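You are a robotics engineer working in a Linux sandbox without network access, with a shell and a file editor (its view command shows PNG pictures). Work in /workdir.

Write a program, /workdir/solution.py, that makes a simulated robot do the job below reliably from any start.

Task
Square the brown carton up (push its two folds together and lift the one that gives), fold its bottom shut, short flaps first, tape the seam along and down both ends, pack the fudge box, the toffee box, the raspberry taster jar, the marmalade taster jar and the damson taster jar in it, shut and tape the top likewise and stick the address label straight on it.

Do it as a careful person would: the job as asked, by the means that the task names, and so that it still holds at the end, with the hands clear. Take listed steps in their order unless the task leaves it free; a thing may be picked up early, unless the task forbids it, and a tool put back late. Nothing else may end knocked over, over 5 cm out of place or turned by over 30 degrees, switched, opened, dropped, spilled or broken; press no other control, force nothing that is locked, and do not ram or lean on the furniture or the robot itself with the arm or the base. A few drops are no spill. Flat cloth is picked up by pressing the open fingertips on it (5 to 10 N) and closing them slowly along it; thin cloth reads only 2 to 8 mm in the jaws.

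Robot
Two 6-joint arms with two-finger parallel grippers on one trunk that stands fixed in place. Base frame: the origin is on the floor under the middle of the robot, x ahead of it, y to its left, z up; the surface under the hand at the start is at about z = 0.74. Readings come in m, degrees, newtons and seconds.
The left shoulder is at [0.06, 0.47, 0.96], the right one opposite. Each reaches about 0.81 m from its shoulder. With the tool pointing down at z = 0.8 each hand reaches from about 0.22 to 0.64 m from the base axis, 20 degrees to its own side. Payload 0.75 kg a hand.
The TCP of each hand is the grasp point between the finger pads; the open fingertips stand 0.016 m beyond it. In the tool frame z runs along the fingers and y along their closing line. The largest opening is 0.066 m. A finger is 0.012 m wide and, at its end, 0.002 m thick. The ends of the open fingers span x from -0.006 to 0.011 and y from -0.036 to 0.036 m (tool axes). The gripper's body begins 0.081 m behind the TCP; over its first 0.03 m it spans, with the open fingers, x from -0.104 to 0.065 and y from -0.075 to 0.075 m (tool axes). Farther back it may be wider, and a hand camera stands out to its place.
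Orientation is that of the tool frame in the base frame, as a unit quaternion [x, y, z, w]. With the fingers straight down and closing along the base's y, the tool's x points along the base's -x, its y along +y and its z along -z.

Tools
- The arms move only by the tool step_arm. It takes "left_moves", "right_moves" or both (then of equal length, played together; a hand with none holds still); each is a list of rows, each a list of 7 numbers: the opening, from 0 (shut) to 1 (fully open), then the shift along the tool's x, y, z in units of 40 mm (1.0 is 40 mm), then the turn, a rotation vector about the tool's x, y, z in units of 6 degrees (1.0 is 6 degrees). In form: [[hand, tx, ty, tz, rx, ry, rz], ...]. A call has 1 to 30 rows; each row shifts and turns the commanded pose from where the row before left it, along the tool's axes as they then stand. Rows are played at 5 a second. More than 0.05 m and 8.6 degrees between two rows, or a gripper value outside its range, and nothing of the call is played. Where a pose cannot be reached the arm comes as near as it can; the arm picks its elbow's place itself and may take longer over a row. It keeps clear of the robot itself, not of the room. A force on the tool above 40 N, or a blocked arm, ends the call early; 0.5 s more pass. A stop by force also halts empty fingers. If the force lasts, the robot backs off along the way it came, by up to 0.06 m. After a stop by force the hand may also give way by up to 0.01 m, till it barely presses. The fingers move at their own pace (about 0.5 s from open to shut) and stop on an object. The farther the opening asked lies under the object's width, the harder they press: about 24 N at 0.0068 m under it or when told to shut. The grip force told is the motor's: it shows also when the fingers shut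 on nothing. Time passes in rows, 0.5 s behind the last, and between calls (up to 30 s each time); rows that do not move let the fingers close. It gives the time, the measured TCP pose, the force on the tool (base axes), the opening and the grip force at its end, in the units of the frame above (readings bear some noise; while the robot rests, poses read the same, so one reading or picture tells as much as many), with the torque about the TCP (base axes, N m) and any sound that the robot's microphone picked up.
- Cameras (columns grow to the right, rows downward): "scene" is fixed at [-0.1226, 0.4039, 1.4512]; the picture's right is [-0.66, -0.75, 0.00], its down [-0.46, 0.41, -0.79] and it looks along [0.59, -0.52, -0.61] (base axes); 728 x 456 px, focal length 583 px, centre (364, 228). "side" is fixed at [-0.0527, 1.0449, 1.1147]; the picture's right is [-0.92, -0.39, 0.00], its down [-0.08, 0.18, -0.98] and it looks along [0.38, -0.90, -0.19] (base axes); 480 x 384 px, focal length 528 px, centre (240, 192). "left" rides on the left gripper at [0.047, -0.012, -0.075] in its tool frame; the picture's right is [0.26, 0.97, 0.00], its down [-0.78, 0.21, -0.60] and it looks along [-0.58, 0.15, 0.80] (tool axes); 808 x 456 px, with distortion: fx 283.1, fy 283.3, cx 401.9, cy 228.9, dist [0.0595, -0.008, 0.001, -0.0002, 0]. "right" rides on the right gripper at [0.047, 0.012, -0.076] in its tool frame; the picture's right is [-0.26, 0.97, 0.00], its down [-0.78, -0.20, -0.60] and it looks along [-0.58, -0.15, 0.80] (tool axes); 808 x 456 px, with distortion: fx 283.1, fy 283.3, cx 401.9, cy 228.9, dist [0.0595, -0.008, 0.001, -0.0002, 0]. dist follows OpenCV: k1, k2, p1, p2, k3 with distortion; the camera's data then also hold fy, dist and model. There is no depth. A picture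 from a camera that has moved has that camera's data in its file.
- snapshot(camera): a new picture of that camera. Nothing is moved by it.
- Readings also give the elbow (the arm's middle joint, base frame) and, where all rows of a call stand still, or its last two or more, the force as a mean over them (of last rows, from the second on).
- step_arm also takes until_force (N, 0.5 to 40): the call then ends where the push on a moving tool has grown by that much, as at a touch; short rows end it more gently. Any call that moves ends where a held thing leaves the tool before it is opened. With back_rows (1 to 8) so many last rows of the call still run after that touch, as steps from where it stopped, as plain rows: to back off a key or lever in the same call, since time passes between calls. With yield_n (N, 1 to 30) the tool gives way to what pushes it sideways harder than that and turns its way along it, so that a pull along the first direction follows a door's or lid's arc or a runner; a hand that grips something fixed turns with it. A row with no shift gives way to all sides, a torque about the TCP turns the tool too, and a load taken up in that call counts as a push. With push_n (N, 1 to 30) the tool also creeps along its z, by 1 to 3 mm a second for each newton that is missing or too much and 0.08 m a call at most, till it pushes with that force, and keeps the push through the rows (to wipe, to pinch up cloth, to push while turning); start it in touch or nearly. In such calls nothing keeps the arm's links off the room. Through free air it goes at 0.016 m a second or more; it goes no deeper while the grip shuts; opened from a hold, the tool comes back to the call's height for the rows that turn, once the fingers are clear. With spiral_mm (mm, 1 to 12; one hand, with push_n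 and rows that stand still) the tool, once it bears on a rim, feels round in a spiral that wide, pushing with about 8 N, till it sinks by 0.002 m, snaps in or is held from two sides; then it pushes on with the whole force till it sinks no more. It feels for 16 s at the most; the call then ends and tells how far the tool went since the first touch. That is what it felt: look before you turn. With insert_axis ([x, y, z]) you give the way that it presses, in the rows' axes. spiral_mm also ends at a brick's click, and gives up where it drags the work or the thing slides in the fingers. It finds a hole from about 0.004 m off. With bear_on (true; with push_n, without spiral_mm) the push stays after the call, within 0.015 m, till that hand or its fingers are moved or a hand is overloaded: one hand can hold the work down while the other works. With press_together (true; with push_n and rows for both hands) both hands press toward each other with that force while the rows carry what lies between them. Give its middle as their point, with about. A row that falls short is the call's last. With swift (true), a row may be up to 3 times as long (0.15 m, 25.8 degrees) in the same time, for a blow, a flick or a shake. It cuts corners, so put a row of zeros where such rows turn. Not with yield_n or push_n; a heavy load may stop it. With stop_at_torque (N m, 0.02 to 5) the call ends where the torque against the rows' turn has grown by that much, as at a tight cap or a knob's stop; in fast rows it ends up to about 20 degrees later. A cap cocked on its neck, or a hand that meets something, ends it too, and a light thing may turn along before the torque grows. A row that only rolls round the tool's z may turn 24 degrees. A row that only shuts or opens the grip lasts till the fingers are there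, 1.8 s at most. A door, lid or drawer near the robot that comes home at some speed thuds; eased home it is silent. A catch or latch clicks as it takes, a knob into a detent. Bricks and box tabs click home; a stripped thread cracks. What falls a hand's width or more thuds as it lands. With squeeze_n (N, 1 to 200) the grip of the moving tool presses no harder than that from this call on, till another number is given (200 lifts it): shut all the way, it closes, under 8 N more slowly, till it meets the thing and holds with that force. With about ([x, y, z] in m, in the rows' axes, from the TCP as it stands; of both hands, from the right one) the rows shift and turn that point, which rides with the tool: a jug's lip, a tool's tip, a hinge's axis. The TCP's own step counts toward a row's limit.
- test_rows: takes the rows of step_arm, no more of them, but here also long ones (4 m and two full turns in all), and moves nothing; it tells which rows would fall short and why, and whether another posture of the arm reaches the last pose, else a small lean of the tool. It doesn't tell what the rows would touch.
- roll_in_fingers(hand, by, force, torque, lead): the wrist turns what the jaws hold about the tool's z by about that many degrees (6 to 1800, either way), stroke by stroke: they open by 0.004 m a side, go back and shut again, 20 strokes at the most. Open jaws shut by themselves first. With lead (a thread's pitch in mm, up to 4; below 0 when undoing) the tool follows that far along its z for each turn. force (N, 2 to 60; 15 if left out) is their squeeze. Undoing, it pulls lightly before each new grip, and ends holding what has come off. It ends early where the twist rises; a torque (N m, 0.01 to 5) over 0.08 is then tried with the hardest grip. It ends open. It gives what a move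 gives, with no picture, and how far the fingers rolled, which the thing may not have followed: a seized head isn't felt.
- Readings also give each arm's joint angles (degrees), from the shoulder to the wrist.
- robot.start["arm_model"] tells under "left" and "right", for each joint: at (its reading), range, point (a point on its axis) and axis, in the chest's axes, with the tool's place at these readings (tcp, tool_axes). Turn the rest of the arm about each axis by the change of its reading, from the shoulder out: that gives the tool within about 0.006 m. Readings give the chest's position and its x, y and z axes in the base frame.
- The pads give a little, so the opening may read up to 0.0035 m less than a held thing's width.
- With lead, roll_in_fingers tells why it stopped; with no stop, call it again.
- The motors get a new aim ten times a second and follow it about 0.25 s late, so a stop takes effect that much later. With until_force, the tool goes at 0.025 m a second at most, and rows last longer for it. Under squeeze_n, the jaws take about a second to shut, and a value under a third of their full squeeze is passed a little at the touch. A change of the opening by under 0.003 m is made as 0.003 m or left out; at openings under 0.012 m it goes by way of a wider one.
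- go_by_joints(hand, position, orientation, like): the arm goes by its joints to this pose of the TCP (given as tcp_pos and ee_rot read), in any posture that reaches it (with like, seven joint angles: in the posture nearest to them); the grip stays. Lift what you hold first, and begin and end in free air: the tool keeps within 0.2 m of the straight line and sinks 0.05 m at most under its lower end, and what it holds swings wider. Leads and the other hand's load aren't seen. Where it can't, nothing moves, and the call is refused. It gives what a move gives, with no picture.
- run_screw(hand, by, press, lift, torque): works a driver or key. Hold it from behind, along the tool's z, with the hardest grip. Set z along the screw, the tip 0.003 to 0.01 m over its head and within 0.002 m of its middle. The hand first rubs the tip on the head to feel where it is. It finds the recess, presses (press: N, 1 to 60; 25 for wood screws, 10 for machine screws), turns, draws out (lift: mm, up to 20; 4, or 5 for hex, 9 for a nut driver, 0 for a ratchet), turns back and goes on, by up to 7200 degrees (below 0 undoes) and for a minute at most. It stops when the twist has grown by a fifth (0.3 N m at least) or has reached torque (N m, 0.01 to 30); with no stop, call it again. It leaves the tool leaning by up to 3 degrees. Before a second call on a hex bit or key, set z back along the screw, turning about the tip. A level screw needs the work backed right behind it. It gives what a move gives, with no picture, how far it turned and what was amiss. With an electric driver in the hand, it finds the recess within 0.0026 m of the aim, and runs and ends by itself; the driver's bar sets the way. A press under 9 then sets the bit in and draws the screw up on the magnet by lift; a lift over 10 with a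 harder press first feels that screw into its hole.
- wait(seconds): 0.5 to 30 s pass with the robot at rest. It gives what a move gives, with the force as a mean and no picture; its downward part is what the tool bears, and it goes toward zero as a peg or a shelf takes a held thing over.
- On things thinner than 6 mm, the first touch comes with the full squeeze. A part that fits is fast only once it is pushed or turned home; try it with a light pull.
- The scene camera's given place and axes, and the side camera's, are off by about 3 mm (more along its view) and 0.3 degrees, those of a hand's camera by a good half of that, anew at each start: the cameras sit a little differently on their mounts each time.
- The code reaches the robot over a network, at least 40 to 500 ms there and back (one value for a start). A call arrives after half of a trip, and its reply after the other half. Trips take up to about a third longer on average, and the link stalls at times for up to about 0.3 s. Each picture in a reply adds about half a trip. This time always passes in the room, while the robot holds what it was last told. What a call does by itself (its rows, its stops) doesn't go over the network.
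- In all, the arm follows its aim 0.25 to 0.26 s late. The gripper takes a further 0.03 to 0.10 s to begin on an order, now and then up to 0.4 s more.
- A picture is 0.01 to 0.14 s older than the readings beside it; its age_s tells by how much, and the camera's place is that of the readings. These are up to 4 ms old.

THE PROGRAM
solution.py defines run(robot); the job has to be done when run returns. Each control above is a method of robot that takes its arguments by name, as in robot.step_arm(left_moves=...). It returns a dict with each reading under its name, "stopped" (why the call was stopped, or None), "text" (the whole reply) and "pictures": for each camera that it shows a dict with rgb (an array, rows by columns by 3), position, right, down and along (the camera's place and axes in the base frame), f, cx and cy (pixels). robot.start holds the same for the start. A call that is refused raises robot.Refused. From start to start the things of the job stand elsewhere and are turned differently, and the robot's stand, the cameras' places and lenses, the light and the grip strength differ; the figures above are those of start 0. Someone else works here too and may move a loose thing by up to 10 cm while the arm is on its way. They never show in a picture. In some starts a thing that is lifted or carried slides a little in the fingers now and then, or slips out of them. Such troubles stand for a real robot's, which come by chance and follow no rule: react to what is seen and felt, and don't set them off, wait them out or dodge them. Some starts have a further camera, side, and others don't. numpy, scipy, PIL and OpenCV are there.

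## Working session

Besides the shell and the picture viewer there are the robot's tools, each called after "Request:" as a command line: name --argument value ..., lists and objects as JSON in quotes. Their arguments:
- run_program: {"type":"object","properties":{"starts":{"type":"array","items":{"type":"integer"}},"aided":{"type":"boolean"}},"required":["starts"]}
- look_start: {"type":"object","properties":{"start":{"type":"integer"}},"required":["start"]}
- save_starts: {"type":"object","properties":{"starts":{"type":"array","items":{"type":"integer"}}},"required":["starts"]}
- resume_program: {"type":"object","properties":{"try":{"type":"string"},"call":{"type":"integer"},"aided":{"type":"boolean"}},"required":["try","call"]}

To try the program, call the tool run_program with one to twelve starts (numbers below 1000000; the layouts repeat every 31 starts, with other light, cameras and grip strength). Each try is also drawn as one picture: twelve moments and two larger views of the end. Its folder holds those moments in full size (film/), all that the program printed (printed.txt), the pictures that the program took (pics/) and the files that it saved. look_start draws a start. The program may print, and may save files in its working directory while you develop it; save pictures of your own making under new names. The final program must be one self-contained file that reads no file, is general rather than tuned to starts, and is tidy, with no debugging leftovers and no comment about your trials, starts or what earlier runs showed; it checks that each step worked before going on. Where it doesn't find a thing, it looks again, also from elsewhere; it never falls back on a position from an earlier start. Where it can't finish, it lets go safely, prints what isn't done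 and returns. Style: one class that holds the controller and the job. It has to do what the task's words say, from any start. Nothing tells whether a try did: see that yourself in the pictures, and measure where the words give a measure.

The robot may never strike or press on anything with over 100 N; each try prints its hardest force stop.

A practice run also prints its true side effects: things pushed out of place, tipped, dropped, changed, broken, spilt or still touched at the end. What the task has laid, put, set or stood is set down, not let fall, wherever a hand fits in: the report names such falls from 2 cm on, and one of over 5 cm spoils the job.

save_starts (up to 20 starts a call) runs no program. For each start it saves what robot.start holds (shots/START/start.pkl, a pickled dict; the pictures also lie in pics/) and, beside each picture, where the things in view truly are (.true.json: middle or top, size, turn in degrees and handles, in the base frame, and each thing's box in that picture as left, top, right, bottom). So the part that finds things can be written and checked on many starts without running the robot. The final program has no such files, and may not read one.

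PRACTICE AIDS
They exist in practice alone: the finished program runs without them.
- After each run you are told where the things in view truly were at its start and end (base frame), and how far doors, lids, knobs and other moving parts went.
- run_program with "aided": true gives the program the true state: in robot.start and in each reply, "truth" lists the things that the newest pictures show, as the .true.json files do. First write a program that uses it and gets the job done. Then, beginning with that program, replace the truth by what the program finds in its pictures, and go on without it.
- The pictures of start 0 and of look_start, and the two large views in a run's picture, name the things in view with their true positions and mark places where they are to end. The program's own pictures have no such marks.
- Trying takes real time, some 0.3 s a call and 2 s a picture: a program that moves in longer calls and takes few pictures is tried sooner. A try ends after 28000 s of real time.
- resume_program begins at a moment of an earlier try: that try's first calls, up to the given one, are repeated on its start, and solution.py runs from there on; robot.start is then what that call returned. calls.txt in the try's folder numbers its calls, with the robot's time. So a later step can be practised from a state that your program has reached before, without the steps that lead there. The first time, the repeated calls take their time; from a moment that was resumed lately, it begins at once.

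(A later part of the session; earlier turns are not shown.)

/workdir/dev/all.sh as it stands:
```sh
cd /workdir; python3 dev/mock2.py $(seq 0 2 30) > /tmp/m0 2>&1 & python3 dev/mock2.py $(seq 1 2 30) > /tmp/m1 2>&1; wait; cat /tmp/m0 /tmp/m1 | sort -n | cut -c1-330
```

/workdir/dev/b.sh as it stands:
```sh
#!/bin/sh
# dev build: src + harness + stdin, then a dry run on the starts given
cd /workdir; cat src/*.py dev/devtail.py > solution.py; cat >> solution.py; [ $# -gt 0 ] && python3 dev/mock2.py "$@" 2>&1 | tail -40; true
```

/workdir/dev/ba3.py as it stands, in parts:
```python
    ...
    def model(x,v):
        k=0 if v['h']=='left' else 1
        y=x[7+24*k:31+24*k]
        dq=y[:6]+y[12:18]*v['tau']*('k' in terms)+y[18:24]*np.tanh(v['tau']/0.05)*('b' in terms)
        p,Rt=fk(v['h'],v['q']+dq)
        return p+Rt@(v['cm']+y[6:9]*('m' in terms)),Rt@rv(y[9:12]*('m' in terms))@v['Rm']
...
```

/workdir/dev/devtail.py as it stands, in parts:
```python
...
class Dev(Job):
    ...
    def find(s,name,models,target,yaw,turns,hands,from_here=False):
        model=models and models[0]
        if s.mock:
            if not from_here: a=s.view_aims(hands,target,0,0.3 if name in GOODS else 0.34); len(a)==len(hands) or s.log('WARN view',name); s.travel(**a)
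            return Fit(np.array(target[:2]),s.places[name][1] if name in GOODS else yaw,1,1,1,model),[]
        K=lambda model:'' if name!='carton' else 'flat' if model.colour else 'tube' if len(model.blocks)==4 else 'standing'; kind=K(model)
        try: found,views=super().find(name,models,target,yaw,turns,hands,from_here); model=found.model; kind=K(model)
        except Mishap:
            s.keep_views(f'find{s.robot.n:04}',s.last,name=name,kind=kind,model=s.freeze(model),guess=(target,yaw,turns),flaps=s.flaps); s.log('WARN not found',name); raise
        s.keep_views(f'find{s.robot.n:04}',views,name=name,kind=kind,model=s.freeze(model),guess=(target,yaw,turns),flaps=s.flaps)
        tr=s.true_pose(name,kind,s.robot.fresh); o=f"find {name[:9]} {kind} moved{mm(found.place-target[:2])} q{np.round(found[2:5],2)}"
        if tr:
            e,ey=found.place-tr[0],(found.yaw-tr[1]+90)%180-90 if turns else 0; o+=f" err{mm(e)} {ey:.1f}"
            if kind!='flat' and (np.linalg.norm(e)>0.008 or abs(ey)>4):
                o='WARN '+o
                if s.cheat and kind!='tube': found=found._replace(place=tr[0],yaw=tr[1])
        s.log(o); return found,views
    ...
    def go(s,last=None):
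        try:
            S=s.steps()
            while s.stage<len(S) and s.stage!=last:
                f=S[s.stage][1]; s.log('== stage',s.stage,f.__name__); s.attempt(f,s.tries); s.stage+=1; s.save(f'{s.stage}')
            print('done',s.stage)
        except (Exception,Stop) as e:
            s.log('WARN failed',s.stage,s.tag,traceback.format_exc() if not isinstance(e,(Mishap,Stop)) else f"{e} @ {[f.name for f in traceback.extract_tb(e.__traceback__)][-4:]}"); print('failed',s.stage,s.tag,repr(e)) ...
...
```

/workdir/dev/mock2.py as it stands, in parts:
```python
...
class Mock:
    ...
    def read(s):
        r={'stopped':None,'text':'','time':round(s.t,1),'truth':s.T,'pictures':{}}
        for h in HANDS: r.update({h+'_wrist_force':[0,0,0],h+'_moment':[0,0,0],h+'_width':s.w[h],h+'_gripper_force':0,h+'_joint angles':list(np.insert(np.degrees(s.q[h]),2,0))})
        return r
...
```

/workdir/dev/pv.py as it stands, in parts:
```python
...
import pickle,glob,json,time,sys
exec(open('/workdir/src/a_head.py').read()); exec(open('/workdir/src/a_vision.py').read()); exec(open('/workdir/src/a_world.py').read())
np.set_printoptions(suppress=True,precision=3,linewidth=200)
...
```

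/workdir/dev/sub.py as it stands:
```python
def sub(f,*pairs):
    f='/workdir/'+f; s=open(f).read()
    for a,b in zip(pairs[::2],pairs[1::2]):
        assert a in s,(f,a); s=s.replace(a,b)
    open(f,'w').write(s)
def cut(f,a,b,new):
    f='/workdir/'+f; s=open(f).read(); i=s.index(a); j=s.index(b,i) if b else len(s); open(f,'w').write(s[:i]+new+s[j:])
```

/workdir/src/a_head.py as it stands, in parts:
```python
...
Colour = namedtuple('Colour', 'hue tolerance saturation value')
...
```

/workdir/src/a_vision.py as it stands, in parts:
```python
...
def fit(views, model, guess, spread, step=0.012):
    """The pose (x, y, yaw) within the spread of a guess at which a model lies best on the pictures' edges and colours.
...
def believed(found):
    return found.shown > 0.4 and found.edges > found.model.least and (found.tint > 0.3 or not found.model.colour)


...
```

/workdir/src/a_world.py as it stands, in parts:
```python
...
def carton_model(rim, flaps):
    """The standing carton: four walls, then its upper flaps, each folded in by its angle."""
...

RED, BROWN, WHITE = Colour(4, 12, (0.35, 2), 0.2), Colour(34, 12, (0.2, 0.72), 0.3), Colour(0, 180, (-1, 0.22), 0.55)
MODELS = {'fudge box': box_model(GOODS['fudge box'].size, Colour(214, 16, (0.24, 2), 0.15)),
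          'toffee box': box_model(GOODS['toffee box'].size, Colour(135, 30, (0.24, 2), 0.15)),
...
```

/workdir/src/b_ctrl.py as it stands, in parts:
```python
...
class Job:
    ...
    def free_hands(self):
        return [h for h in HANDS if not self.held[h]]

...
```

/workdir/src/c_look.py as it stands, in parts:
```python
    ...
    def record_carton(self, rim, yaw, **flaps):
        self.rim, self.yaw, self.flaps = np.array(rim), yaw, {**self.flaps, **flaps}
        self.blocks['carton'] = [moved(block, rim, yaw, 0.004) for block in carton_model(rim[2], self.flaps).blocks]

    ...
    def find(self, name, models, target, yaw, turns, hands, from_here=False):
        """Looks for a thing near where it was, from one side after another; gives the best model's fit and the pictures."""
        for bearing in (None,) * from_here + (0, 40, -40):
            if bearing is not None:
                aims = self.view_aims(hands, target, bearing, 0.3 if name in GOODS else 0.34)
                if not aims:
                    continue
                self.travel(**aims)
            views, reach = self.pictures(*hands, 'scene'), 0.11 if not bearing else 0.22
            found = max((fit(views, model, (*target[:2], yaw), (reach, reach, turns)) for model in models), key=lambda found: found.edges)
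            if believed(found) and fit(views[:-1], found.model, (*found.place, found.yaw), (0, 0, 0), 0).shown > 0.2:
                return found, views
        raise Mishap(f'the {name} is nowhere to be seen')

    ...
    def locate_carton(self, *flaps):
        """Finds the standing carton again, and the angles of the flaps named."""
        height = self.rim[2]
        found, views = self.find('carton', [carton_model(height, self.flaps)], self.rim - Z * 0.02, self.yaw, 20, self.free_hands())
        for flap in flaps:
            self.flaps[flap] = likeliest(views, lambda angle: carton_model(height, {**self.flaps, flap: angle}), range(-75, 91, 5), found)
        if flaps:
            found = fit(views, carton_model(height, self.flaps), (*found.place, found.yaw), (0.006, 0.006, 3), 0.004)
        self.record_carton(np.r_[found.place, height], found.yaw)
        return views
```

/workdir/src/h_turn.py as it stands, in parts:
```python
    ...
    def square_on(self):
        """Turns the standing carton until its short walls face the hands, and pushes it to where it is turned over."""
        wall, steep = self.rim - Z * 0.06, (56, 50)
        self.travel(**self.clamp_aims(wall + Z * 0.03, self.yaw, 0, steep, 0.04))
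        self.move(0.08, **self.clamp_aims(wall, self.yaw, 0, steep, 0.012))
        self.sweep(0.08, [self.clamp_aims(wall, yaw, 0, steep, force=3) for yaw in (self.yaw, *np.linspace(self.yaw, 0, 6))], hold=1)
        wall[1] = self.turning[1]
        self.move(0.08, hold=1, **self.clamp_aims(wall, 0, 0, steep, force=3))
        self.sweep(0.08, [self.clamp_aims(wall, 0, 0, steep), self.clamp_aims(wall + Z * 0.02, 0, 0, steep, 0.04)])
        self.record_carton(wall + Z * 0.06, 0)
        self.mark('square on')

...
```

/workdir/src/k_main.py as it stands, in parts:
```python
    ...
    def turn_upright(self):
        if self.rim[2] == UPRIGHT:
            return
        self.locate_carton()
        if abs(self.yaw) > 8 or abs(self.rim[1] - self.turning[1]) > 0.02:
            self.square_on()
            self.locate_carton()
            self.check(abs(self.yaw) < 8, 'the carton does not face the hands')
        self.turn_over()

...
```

```bash
cd /workdir && export OMP_NUM_THREADS=1 OPENBLAS_NUM_THREADS=1; python3 - <<'E'
exec(open('dev/sub.py').read())
sub('src/a_world.py',
'''RED, BROWN, WHITE = Colour(4, 12, (0.35, 2), 0.2), Colour(34, 12, (0.2, 0.72), 0.3), Colour(0, 180, (-1, 0.22), 0.55)
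''','''def taped_model(rim, flaps):
    return carton_model(rim, flaps)._replace(spots=[(0, y, rim + 0.003) for y in np.linspace(-0.09, 0.09, 10)], colour=AMBER)


RED, WHITE = Colour(4, 12, (0.35, 2), 0.2), Colour(0, 180, (-1, 0.22), 0.55)
BROWN, AMBER = Colour(34, 12, (0.2, 0.72), 0.3), Colour(34, 12, (0.66, 2), 0.2)
''')
sub('src/c_look.py',
'''            found = max((fit(views, model, (*target[:2], yaw), (reach, reach, turns)) for model in models), key=lambda found: found.edges)
''','''            fits = [fit(views, model, (*target[:2], yaw), (reach, reach, turns)) for model in models]
            found = max(fits, key=lambda found: (believed(found), 2 * found.edges + found.tint))
''',
'''        found, views = self.find('carton', [carton_model(height, self.flaps)], self.rim - Z * 0.02, self.yaw, 20, self.free_hands())
''','''        makes = (carton_model, taped_model)[:1 + (self.flaps['far'] == 90 and not self.labelled)]
        found, views = self.find('carton', [make(height, self.flaps) for make in makes], self.rim - Z * 0.02, self.yaw, 20, self.free_hands())
''')
sub('src/h_turn.py','''        wall[1] = self.turning[1]
''','''        wall[:2] = self.turning + [0.01, 0]
''','''abs(self.yaw) > 8 or''' if 0 else '''        self.record_carton(wall + Z * 0.06, 0)
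''','''        self.record_carton(wall + [-0.02, 0, 0.06], 0)      # it slips a little between the fingers
''')
sub('dev/devtail.py',"'flat' if model.colour else","'flat' if model.colour==BROWN else")
E
cat src/a_head.py | sed -n 100,219p | grep -n "^def \|^[A-Z_]* =" | head -40
```

```text
1:def log(R):
5:def frame(z, x=None, y=None):
14:def sin(degrees):
18:def cos(degrees):
22:def spin(axis, angle):
30:def shoulder(hand):
34:def linkage(hand, q):
48:def forward(hand, q):
52:def inverse(hand, p, R):
67:def leeway(q):
75:def shell(x, y, z, pitch=0.014):
82:HAND_PARTS = [shell((-0.038, 0.022), (-0.075, 0.075), (-0.100, -0.077), 0.02),      # rail, cameras and wrist
88:def finger_shapes(width):
98:def gap(points, blocks):
106:def between(a, b, t):
111:def shifted(aim, by, **changes):
115:GUN = np.vstack([shell((-0.153, -0.03), (-0.03, -0.004), (-0.02, 0.02), 0.02),
118:SHAPES = [np.vstack(HAND_PARTS + finger_shapes(SPAN * k / 4)) for k in range(5)]
119:REACH = np.array([0.5, 0.5, 0.4, 0.2, 0.22, 0.11])      # how far the tool sweeps for a radian of each joint
```

```bash
cd /workdir && export OMP_NUM_THREADS=1 OPENBLAS_NUM_THREADS=1; cat > /tmp/full.py <<'E'
def run(robot):
    d=Dev(robot); d.cams={'*':('scene',)}; d.go()
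E
sh dev/b.sh < /tmp/full.py; sh dev/all.sh 2>&1 | tail -40 | tr '\n' ';' | cut -c1-1800
```

```text
0 done 11 944 s swing 0 1 0.75 DBG label [0. 0.] 0.0 carries 3;1 done 11 995 s DBG drag [0. 0. 0.] DBG drag [0. 0. 0.] dragged fud 2 [62,-7] [55,-14] swing 0 1 0.75 DBG label [0. 0.] 0.0 carries 5;2 done 11 964 s swing -50 -1 0.2 DBG label [0. 0.] 0.0 carries 4;3 done 11 989 s DBG drag [0. 0. 0.] DBG drag [0. 0. 0.] dragged fud 2 [63,-8] [55,-16] swing 20 1 0.67 DBG label [0. 0.] 0.0 carries 5;4 done 11 952 s swing 0 1 0.75 DBG label [0. 0.] 0.0 carries 3;5 done 11 965 s swing 0 1 0.67 DBG label [0. 0.] 0.0 carries 4;6 done 11 998 s DBG nudged 0.03 swing 10 1 0.71 DBG label [0. 0.] 0.0 carries 5;7 done 11 969 s swing 0 1 0.62 DBG label [0. 0.] 0.0 carries 4;8 done 11 976 s DBG drag [0. 0. 0.] DBG drag [0. 0. 0.] dragged fud 4 [68,-13] [59,-20] DBG drag [0. 0. 0.] DBG drag [0. 0. 0.] dragged tof 4 [67,-25] [61,-32] swing 20 1 0.67 DBG label [0. 0.] 0.0 carries 3;9 done 11 1014 s swing 0 1 0.75 DBG label [0. 0.] 0.0 carries 5;10 done 11 983 s DBG drag [0. 0. 0.] DBG drag [0. 0. 0.] dragged fud 2 [61,-12] [55,-12] swing 0 1 0.75 DBG label [0. 0.] 0.0 carries 4;11 done 11 1044 s DBG nudged 0.03 swing -40 -1 0.49 DBG label [0. 0.] 0.0 carries 6;12 done 11 1004 s DBG drag [0. 0. 0.] DBG drag [0. 0. 0.] dragged tof 4 [63,-12] [57,-18] DBG drag [0. 0. 0.] DBG drag [0. 0. 0.] dragged fud 3 [60,8] [59,6] swing 0 1 0.75 DBG label [0. 0.] 0.0 carries 4;13 done 11 1018 s DBG drag [0. 0. 0.] DBG drag [0. 0. 0.] dragged fud 3 [61,7] [57,8] swing 0 1 0.75 DBG label [0. 0.] 0.0 carries 5 1/set/l/fudge -1;14 done 11 980 s DBG drag [0. 0. 0.] DBG drag [0. 0. 0.] dragged fud 4 [69,-17] [59,-20] DBG drag [0. 0. 0.] DBG drag [0. 0. 0.] dragged tof 4 [59,-28] [59,-30] swing 0 1 0.53 DBG label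 [0. 0.] 0.0 carries 4;15 done 11 984 s DBG drag [0. 0. 0.] DBG drag [0. 0. 0.] dragged fud 3 [54,12] 
```

```bash
cd /workdir && cat dev/all.sh; cat /tmp/all*.txt /tmp/m[0-9]* 2>/dev/null | grep -vc "done 11"; ls /tmp | head -40; tail -3 solution.py
```

```text
cd /workdir; python3 dev/mock2.py $(seq 0 2 30) > /tmp/m0 2>&1 & python3 dev/mock2.py $(seq 1 2 30) > /tmp/m1 2>&1; wait; cat /tmp/m0 /tmp/m1 | sort -n | cut -c1-330
0
a
b
bash_jobs.1000
bash_tool_050a4226-f697-44e5-9bfe-5696fa078596
c1.py
c2.py
c3.py
close.py
dz.py
e.py
e1.py
e2.py
e3.py
e4.py
exp.py
flap.py
flat.lst
flat1.py
full.py
g.py
gm.py
k.pkl
l.py
lee.py
line_io_timeout_responses
log.pkl
m0
m1
mem.py
o.py
o0
o1
o12
o2
p
p.py
poses.json
prep.pkl
prof.py
q.py
class Stop(BaseException): pass
def run(robot):
    d=Dev(robot); d.cams={'*':('scene',)}; d.go()
```

Request:
run_program --starts '[93,97,100,103,104,107,117,118,120,109]' --aided true

```text
start 93: the program ran to its end; ended at 1728 s after 1014 calls; force stops 0; side effects: none; picture: runs/077_start93/film.png
truly, at the start (base frame, m): brown carton middle [0.42, -0.065, 0.742], turned -90.0 degrees; fudge box middle [0.609, -0.219, 0.754], turned -16.0 degrees; brown carton inside top [0.375, -0.065, 0.818], turned -90.0 degrees; toffee box middle [0.613, -0.3, 0.757], turned 19.0 degrees; raspberry taster jar middle [0.332, 0.106, 0.761], turned 81.0 degrees; marmalade taster jar middle [0.483, 0.091, 0.761], turned -70.0 degrees; damson taster jar middle [0.345, 0.172, 0.761], turned -23.0 degrees; address label middle [0.63, 0.07, 0.815], turned -90.0 degrees; brown carton left bottom flap middle [0.335, -0.035, 0.748], turned to 0.0 degrees (shut 90.0, open 0.0); brown carton left wall middle [0.42, -0.035,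 0.748], turned to 2.0 degrees (shut 90.0, open 0.0); brown carton front bottom flap middle [0.331, -0.065, 0.742], turned to 0.0 degrees (shut 90.0, open 0.0); brown carton left top flap middle [0.505, -0.035, 0.748], turned to 0.0 degrees (shut 90.0, open 0.0); brown carton front top flap middle [0.509, -0.065, 0.742], turned to 0.0 degrees (shut 90.0, open 0.0); label feeder middle [0.656, 0.07, 0.777], turned -90.0 degrees; red tape gun middle [0.429, -0.451, 0.769], turned 10.0 degrees; teal t-shirt middle [0.609, 0.361, 0.775], its own corners (two of the hem, then the upper outer ends) [[0.634, 0.301, 0.741], [0.586, 0.351, 0.741], [0.62, 0.467, 0.741], [0.648, 0.385, 0.741]], the middle of its top edge [0.631, 0.377, 0.817], 17% lying open
truly, at the end (base frame, m): brown carton middle [0.4, -0.013, 0.792], turned -38.0 degrees; fudge box middle [0.415, -0.105, 0.761], turned 51.0 degrees; brown carton inside top [0.353, -0.073, 0.748], turned -38.0 degrees; toffee box middle [0.308, -0.021, 0.764], turned 52.0 degrees; raspberry taster jar middle [0.345, -0.113, 0.766], turned -163.0 degrees; marmalade taster jar middle [0.397, -0.041, 0.766], turned 26.0 degrees; damson taster jar middle [0.349, -0.066, 0.766], turned 90.0 degrees; address label middle [0.375, -0.046, 0.846], turned -128.0 degrees; red tape gun middle [0.43, -0.454, 0.769], turned 12.0 degrees; brown carton right top flap middle [0.408, -0.119, 0.839], turned to 90.0 degrees (shut 90.0, open 0.0); brown carton back top flap middle [0.334, -0.108, 0.843], turned to 90.1 degrees (shut 90.0, open 0.0); brown carton back wall middle [0.311, -0.138, 0.792], turned to 92.5 degrees (shut 90.0, open 0.0); brown carton right wall middle [0.439, -0.141, 0.792], turned to 87.5 degrees (shut 90.0,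 open 0.0); teal t-shirt middle [0.609, 0.361, 0.775], its own corners (two of the hem, then the upper outer ends) [[0.634, 0.301, 0.741], [0.586, 0.351, 0.741], [0.62, 0.467, 0.741], [0.648, 0.385, 0.741]], the middle of its top edge [0.631, 0.377, 0.817], 17% lying open; brown carton front top flap middle [0.376, -0.043, 0.843], turned to 90.3 degrees (shut 90.0, open 0.0); brown carton left top flap middle [0.302, -0.032, 0.839], turned to 90.0 degrees (shut 90.0, open 0.0)
truly, parts that move: brown carton left bottom flap turns from 90 (shut) to 0 (open) degrees: 0 at the start, 0 to 138.2 on the way, 89.7 at the end; brown carton left wall turns from 90 (shut) to 0 (open) degrees: 2 at the start, 2 to 135 on the way, 87.5 at the end; brown carton front bottom flap turns from 90 (shut) to 0 (open) degrees: 0 at the start, -0.6 to 90.4 on the way, 90 at the end; brown carton left top flap turns from 90 (shut) to 0 (open) degrees: 0 at the start, 0 to 134.2 on the way, 90 at the end; brown carton front top flap turns from 90 (shut) to 0 (open) degrees: 0 at the start, -94.3 to 90.3 on the way, 90.3 at the end; brown carton back wall turns from 90 (shut) to 0 (open) degrees: 178 at the start, 45 to 178 on the way, 92.5 at the end; brown carton back bottom flap turns from 90 (shut) to 0 (open) degrees: 0 at the start, 0 to 90.4 on the way, 90 at the end; brown carton right wall turns from 90 (shut) to 0 (open) degrees: 2 at the start, 2 to 135 on the way, 87.5 at the end
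done 11

start 97: the program ran to its end; ended at 1545 s after 943 calls; force stops 0; side effects: none; picture: runs/077_start97/film.png
truly, at the start (base frame, m): brown carton middle [0.42, -0.065, 0.742], turned -90.0 degrees; fudge box middle [0.613, -0.092, 0.754], turned 46.0 degrees; brown carton inside top [0.375, -0.065, 0.818], turned -90.0 degrees; toffee box middle [0.622, -0.285, 0.757], turned 48.0 degrees; raspberry taster jar middle [0.513, 0.087, 0.761], turned 171.0 degrees; marmalade taster jar middle [0.298, 0.165, 0.761], turned -98.0 degrees; damson taster jar middle [0.539, 0.164, 0.761], turned -176.0 degrees; address label middle [0.63, 0.07, 0.815], turned -90.0 degrees; brown carton back bottom flap middle [0.331, -0.215, 0.751], turned to 0.0 degrees (shut 90.0, open 0.0); brown carton back wall middle [0.42, -0.215, 0.751], turned to 178.0 degrees (shut 90.0, open 0.0); brown carton back top flap middle [0.509, -0.215, 0.751], turned to 0.0 degrees (shut 90.0, open 0.0); brown carton front bottom flap middle [0.331, -0.065, 0.742], turned to 0.0 degrees (shut 90.0, open 0.0); brown carton left bottom flap middle [0.335, -0.035, 0.748], turned to 0.0 degrees (shut 90.0, open 0.0); brown carton left wall middle [0.42, -0.035, 0.748], turned to 2.0 degrees (shut 90.0, open 0.0); brown carton front top flap middle [0.509, -0.065, 0.742], turned to 0.0 degrees (shut 90.0, open 0.0); brown carton left top flap middle [0.505, -0.035, 0.748], turned to 0.0 degrees (shut 90.0, open 0.0)
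truly, at the end (base frame, m): brown carton middle [0.41, -0.03, 0.792], turned -41.0 degrees; fudge box middle [0.421, -0.122, 0.761], turned 48.0 degrees; brown carton inside top [0.36, -0.088, 0.748], turned -41.0 degrees; toffee box middle [0.32, -0.032, 0.764], turned 50.0 degrees; raspberry taster jar middle [0.403, -0.063, 0.766], turned -33.0 degrees; marmalade taster jar middle [0.344, -0.133, 0.766], turned 11.0 degrees; damson taster jar middle [0.354, -0.083, 0.766], turned -39.0 degrees; address label middle [0.387, -0.062, 0.845], turned -130.0 degrees; red tape gun middle [0.434, -0.449, 0.769], turned 12.0 degrees; brown carton right top flap middle [0.414, -0.136, 0.839], turned to 90.0 degrees (shut 90.0, open 0.0); brown carton back top flap middle [0.34, -0.122, 0.843], turned to 90.2 degrees (shut 90.0, open 0.0); brown carton right wall middle [0.444, -0.16, 0.792], turned to 87.6 degrees (shut 90.0, open 0.0); brown carton back wall middle [0.315, -0.151, 0.792], turned to 92.4 degrees (shut 90.0, open 0.0); teal t-shirt middle [0.609, 0.361, 0.775], its own corners (two of the hem, then the upper outer ends) [[0.634, 0.301, 0.741], [0.586, 0.351, 0.741], [0.62, 0.467, 0.741], [0.648, 0.385, 0.741]], the middle of its top edge [0.631, 0.377, 0.817], 17% lying open; brown carton front top flap middle [0.385, -0.059, 0.843], turned to 90.3 degrees (shut 90.0, open 0.0); brown carton left top flap middle [0.311, -0.045, 0.839], turned to 90.0 degrees (shut 90.0, open 0.0)
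truly, parts that move: brown carton back bottom flap turns from 90 (shut) to 0 (open) degrees: 0 at the start, 0 to 90.3 on the way, 90 at the end; brown carton back wall turns from 90 (shut) to 0 (open) degrees: 178 at the start, 45 to 178 on the way, 92.4 at the end; brown carton back top flap turns from 90 (shut) to 0 (open) degrees: 0 at the start, -94.3 to 90.4 on the way, 90.2 at the end; brown carton front bottom flap turns from 90 (shut) to 0 (open) degrees: 0 at the start, -1.2 to 90.4 on the way, 90 at the end; brown carton left bottom flap turns from 90 (shut) to 0 (open) degrees: 0 at the start, 0 to 139 on the way, 89.7 at the end; brown carton left wall turns from 90 (shut) to 0 (open) degrees: 2 at the start, 2 to 135 on the way, 87.6 at the end; brown carton front top flap turns from 90 (shut) to 0 (open) degrees: 0 at the start, -94.9 to 90.3 on the way, 90.3 at the end; brown carton left top flap turns from 90 (shut) to 0 (open) degrees: 0 at the start, 0 to 130.7 on the way, 90 at the end
Mishap: the carton did not open.
done 11

start 100: the program ran to its end; ended at 1536 s after 939 calls; force stops 0; side effects: none; picture: runs/077_start100/film.png
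truly, at the start (base frame, m): brown carton middle [0.423, -0.1, 0.742], turned -112.0 degrees; fudge box middle [0.614, -0.133, 0.754], turned -161.0 degrees; brown carton inside top [0.382, -0.083, 0.818], turned -112.0 degrees; toffee box middle [0.603, -0.295, 0.757], turned 115.0 degrees; raspberry taster jar middle [0.331, 0.22, 0.761], turned 30.0 degrees; marmalade taster jar middle [0.304, 0.095, 0.761], turned -19.0 degrees; damson taster jar middle [0.522, 0.118, 0.761], turned -63.0 degrees; address label middle [0.616, 0.096, 0.815], turned -76.0 degrees; brown carton back wall middle [0.368, -0.239, 0.751], turned to 178.0 degrees (shut 90.0, open 0.0); brown carton back top flap middle [0.451, -0.272, 0.751], turned to 0.0 degrees (shut 90.0, open 0.0); brown carton back bottom flap middle [0.286, -0.206, 0.751], turned to 0.0 degrees (shut 90.0, open 0.0); brown carton front top flap middle [0.506, -0.132, 0.742], turned to 0.0 degrees (shut 90.0, open 0.0); brown carton left wall middle [0.435, -0.072, 0.748], turned to 2.0 degrees (shut 90.0, open 0.0); brown carton left top flap middle [0.514, -0.103, 0.748], turned to 0.0 degrees (shut 90.0, open 0.0); brown carton left bottom flap middle [0.356, -0.04, 0.748], turned to 0.0 degrees (shut 90.0, open 0.0); red tape gun middle [0.429, -0.451, 0.769], turned 10.0 degrees
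truly, at the end (base frame, m): brown carton middle [0.413, -0.035, 0.792], turned -40.0 degrees; fudge box middle [0.424, -0.129, 0.761], turned -128.0 degrees; brown carton inside top [0.363, -0.094, 0.748], turned -40.0 degrees; toffee box middle [0.324, -0.043, 0.764], turned -127.0 degrees; raspberry taster jar middle [0.361, -0.087, 0.764], turned 110.0 degrees; marmalade taster jar middle [0.347, -0.141, 0.766], turned 93.0 degrees; damson taster jar middle [0.405, -0.069, 0.766], turned 4.0 degrees; address label middle [0.395, -0.064, 0.845], turned -129.0 degrees; red tape gun middle [0.435, -0.453, 0.769], turned 12.0 degrees; brown carton right top flap middle [0.417, -0.141, 0.839], turned to 90.0 degrees (shut 90.0, open 0.0); brown carton back top flap middle [0.343, -0.127, 0.843], turned to 90.1 degrees (shut 90.0, open 0.0); brown carton back wall middle [0.319, -0.157, 0.792], turned to 92.4 degrees (shut 90.0, open 0.0); brown carton right wall middle [0.448, -0.164, 0.792], turned to 87.6 degrees (shut 90.0, open 0.0); teal t-shirt middle [0.609, 0.361, 0.775], its own corners (two of the hem, then the upper outer ends) [[0.633, 0.301, 0.741], [0.586, 0.352, 0.741], [0.62, 0.467, 0.741], [0.648, 0.386, 0.741]], the middle of its top edge [0.63, 0.377, 0.817], 17% lying open; brown carton front top flap middle [0.388, -0.064, 0.843], turned to 90.3 degrees (shut 90.0, open 0.0); brown carton left top flap middle [0.314, -0.05, 0.839], turned to 90.0 degrees (shut 90.0, open 0.0)
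truly, parts that move: brown carton back wall turns from 90 (shut) to 0 (open) degrees: 178 at the start, 45 to 178 on the way, 92.4 at the end; brown carton back top flap turns from 90 (shut) to 0 (open) degrees: 0 at the start, -95.4 to 90.3 on the way, 90.1 at the end; brown carton back bottom flap turns from 90 (shut) to 0 (open) degrees: 0 at the start, -0.7 to 90.3 on the way, 90 at the end; brown carton front top flap turns from 90 (shut) to 0 (open) degrees: 0 at the start, -95.5 to 90.3 on the way, 90.3 at the end; brown carton left wall turns from 90 (shut) to 0 (open) degrees: 2 at the start, 2 to 135 on the way, 87.6 at the end; brown carton left top flap turns from 90 (shut) to 0 (open) degrees: 0 at the start, 0 to 135.6 on the way, 90 at the end; brown carton left bottom flap turns from 90 (shut) to 0 (open) degrees: 0 at the start, 0 to 138.9 on the way, 89.7 at the end; brown carton front bottom flap turns from 90 (shut) to 0 (open) degrees: 0 at the start, -0.8 to 90.4 on the way, 90 at the end
Mishap: the flaps do not stay open.
done 11

start 103: the program ran to its end; ended at 1455 s after 954 calls; force stops 0; side effects: none; picture: runs/077_start103/film.png
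truly, at the start (base frame, m): brown carton middle [0.441, -0.084, 0.742], turned -102.0 degrees; fudge box middle [0.607, -0.119, 0.754], turned -85.0 degrees; brown carton inside top [0.398, -0.075, 0.818], turned -102.0 degrees; toffee box middle [0.605, -0.234, 0.757], turned -115.0 degrees; raspberry taster jar middle [0.371, 0.242, 0.761], turned -45.0 degrees; marmalade taster jar middle [0.416, 0.138, 0.761], turned -147.0 degrees; damson taster jar middle [0.287, 0.067, 0.761], turned 33.0 degrees; address label middle [0.555, 0.122, 0.815], turned -92.0 degrees; brown carton back bottom flap middle [0.324, -0.213, 0.751], turned to 0.0 degrees (shut 90.0, open 0.0); brown carton back wall middle [0.411, -0.231, 0.751], turned to 178.0 degrees (shut 90.0, open 0.0); brown carton right bottom flap middle [0.321, -0.243, 0.744], turned to -0.0 degrees (shut 90.0, open 0.0); brown carton back top flap middle [0.498, -0.249, 0.751], turned to 0.0 degrees (shut 90.0, open 0.0); brown carton front bottom flap middle [0.354, -0.066, 0.742], turned to 0.0 degrees (shut 90.0, open 0.0); brown carton left bottom flap middle [0.364, -0.037, 0.748], turned to 0.0 degrees (shut 90.0, open 0.0); brown carton left wall middle [0.447, -0.054, 0.748], turned to 2.0 degrees (shut 90.0, open 0.0); brown carton front top flap middle [0.528, -0.102, 0.742], turned to 0.0 degrees (shut 90.0, open 0.0)
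truly, at the end (base frame, m): brown carton middle [0.41, -0.036, 0.792], turned -41.0 degrees; fudge box middle [0.422, -0.132, 0.761], turned -131.0 degrees; brown carton inside top [0.36, -0.094, 0.748], turned -41.0 degrees; toffee box middle [0.317, -0.04, 0.764], turned 52.0 degrees; raspberry taster jar middle [0.356, -0.089, 0.764], turned 39.0 degrees; marmalade taster jar middle [0.345, -0.138, 0.766], turned -37.0 degrees; damson taster jar middle [0.403, -0.069, 0.766], turned 159.0 degrees; address label middle [0.386, -0.07, 0.845], turned -132.0 degrees; red tape gun middle [0.425, -0.463, 0.769], turned 10.0 degrees; brown carton right top flap middle [0.413, -0.142, 0.839], turned to 90.0 degrees (shut 90.0, open 0.0); brown carton back top flap middle [0.339, -0.127, 0.843], turned to 90.1 degrees (shut 90.0, open 0.0); brown carton back wall middle [0.314, -0.156, 0.792], turned to 92.5 degrees (shut 90.0, open 0.0); brown carton right wall middle [0.442, -0.166, 0.792], turned to 87.5 degrees (shut 90.0, open 0.0); teal t-shirt middle [0.609, 0.361, 0.775], its own corners (two of the hem, then the upper outer ends) [[0.634, 0.301, 0.741], [0.586, 0.351, 0.741], [0.62, 0.467, 0.741], [0.648, 0.385, 0.741]], the middle of its top edge [0.631, 0.377, 0.817], 17% lying open; brown carton front top flap middle [0.385, -0.065, 0.843], turned to 90.3 degrees (shut 90.0, open 0.0); brown carton left top flap middle [0.311, -0.049, 0.839], turned to 90.0 degrees (shut 90.0, open 0.0)
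truly, parts that move: brown carton back bottom flap turns from 90 (shut) to 0 (open) degrees: 0 at the start, -1 to 90.3 on the way, 90 at the end; brown carton back wall turns from 90 (shut) to 0 (open) degrees: 178 at the start, 45 to 178 on the way, 92.5 at the end; brown carton right bottom flap turns from 90 (shut) to 0 (open) degrees: -0 at the start, -0 to 133.2 on the way, 89.7 at the end; brown carton back top flap turns from 90 (shut) to 0 (open) degrees: 0 at the start, -92.2 to 90.4 on the way, 90.1 at the end; brown carton front bottom flap turns from 90 (shut) to 0 (open) degrees: 0 at the start, -0.4 to 90.4 on the way, 90 at the end; brown carton left bottom flap turns from 90 (shut) to 0 (open) degrees: 0 at the start, 0 to 138.5 on the way, 89.7 at the end; brown carton left wall turns from 90 (shut) to 0 (open) degrees: 2 at the start, 2 to 135 on the way, 87.5 at the end; brown carton front top flap turns from 90 (shut) to 0 (open) degrees: 0 at the start, -96.5 to 90.3 on the way, 90.3 at the end
Mishap: the toffee box cannot be taken where it is.
done 11

start 104: the program ran to its end; ended at 1596 s after 1004 calls; force stops 0; side effects: none; picture: runs/077_start104/film.png
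truly, at the start (base frame, m): brown carton middle [0.408, -0.081, 0.742], turned -83.0 degrees; fudge box middle [0.592, -0.122, 0.754], turned 19.0 degrees; brown carton inside top [0.364, -0.087, 0.818], turned -83.0 degrees; toffee box middle [0.61, -0.241, 0.757], turned 61.0 degrees; raspberry taster jar middle [0.316, 0.165, 0.761], turned 157.0 degrees; marmalade taster jar middle [0.491, 0.119, 0.761], turned -101.0 degrees; damson taster jar middle [0.355, 0.084, 0.761], turned -60.0 degrees; address label middle [0.56, 0.002, 0.815], turned -79.0 degrees; brown carton left bottom flap middle [0.32, -0.062, 0.748], turned to 0.0 degrees (shut 90.0, open 0.0); brown carton left wall middle [0.405, -0.051, 0.748], turned to 2.0 degrees (shut 90.0, open 0.0); brown carton front bottom flap middle [0.32, -0.092, 0.742], turned to 0.0 degrees (shut 90.0, open 0.0); brown carton left top flap middle [0.489, -0.04, 0.748], turned to 0.0 degrees (shut 90.0, open 0.0); brown carton back bottom flap middle [0.34, -0.241, 0.751], turned to 0.0 degrees (shut 90.0, open 0.0); brown carton back wall middle [0.428, -0.23, 0.751], turned to 178.0 degrees (shut 90.0, open 0.0); brown carton front top flap middle [0.497, -0.07, 0.742], turned to 0.0 degrees (shut 90.0, open 0.0); label feeder middle [0.586, 0.007, 0.777], turned -79.0 degrees
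truly, at the end (base frame, m): brown carton middle [0.383, -0.059, 0.792], turned -34.0 degrees; fudge box middle [0.404, -0.151, 0.761], turned 57.0 degrees; brown carton inside top [0.34, -0.123, 0.748], turned -34.0 degrees; toffee box middle [0.289, -0.071, 0.764], turned 57.0 degrees; raspberry taster jar middle [0.381, -0.091, 0.766], turned -69.0 degrees; marmalade taster jar middle [0.337, -0.117, 0.764], turned -35.0 degrees; damson taster jar middle [0.328, -0.172, 0.766], turned 56.0 degrees; address label middle [0.364, -0.096, 0.845], turned -123.0 degrees; brown carton right top flap middle [0.399, -0.164, 0.839], turned to 90.0 degrees (shut 90.0, open 0.0); brown carton back top flap middle [0.323, -0.158, 0.843], turned to 89.9 degrees (shut 90.0, open 0.0); red tape gun middle [0.438, -0.453, 0.769], turned 18.0 degrees; brown carton back wall middle [0.302, -0.19, 0.792], turned to 92.3 degrees (shut 90.0, open 0.0); brown carton right wall middle [0.431, -0.184, 0.792], turned to 87.7 degrees (shut 90.0, open 0.0); teal t-shirt middle [0.559, 0.311, 0.775], its own corners (two of the hem, then the upper outer ends) [[0.584, 0.251, 0.741], [0.536, 0.301, 0.741], [0.57, 0.417, 0.741], [0.598, 0.335, 0.741]], the middle of its top edge [0.581, 0.327, 0.817], 17% lying open; brown carton front top flap middle [0.361, -0.091, 0.843], turned to 90.3 degrees (shut 90.0, open 0.0); brown carton left top flap middle [0.286, -0.085, 0.839], turned to 90.0 degrees (shut 90.0, open 0.0)
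truly, parts that move: brown carton left bottom flap turns from 90 (shut) to 0 (open) degrees: 0 at the start, 0 to 138.8 on the way, 89.7 at the end; brown carton left wall turns from 90 (shut) to 0 (open) degrees: 2 at the start, 2 to 135 on the way, 87.7 at the end; brown carton front bottom flap turns from 90 (shut) to 0 (open) degrees: 0 at the start, -1.5 to 90.3 on the way, 90 at the end; brown carton left top flap turns from 90 (shut) to 0 (open) degrees: 0 at the start, 0 to 136.7 on the way, 90 at the end; brown carton back bottom flap turns from 90 (shut) to 0 (open) degrees: 0 at the start, -1.3 to 90.4 on the way, 90 at the end; brown carton back wall turns from 90 (shut) to 0 (open) degrees: 178 at the start, 45 to 178 on the way, 92.3 at the end; brown carton front top flap turns from 90 (shut) to 0 (open) degrees: 0 at the start, -91.3 to 90.4 on the way, 90.3 at the end; brown carton back top flap turns from 90 (shut) to 0 (open) degrees: 0 at the start, -89.6 to 90.3 on the way, 89.9 at the end
Mishap: the tape gun has slipped in the fingers.
done 11

start 107: the program ran to its end; ended at 227 s after 174 calls; force stops 3, the hardest at 42 N; side effects: jam carton back is still touched; picture: runs/077_start107/film.png
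truly, at the start (base frame, m): brown carton middle [0.467, -0.093, 0.742], turned -91.0 degrees; fudge box middle [0.694, -0.166, 0.754], turned 70.0 degrees; brown carton inside top [0.423, -0.092, 0.818], turned -91.0 degrees; toffee box middle [0.642, -0.285, 0.757], turned 157.0 degrees; raspberry taster jar middle [0.322, 0.182, 0.761], turned 172.0 degrees; marmalade taster jar middle [0.349, 0.082, 0.761], turned -84.0 degrees; damson taster jar middle [0.497, 0.165, 0.761], turned -164.0 degrees; address label middle [0.6, 0.072, 0.815], turned -77.0 degrees; brown carton back bottom flap middle [0.376, -0.241, 0.751], turned to 0.0 degrees (shut 90.0, open 0.0); brown carton back wall middle [0.465, -0.243, 0.751], turned to 178.0 degrees (shut 90.0, open 0.0); brown carton front bottom flap middle [0.379, -0.092, 0.742], turned to 0.0 degrees (shut 90.0, open 0.0); brown carton left bottom flap middle [0.383, -0.062, 0.748], turned to 0.0 degrees (shut 90.0, open 0.0); brown carton left wall middle [0.468, -0.063, 0.748], turned to 2.0 degrees (shut 90.0, open 0.0); label feeder middle [0.625, 0.077, 0.777], turned -77.0 degrees; brown carton back top flap middle [0.554, -0.244, 0.751], turned to 0.0 degrees (shut 90.0, open 0.0); red tape gun middle [0.464, -0.426, 0.769], turned 5.0 degrees
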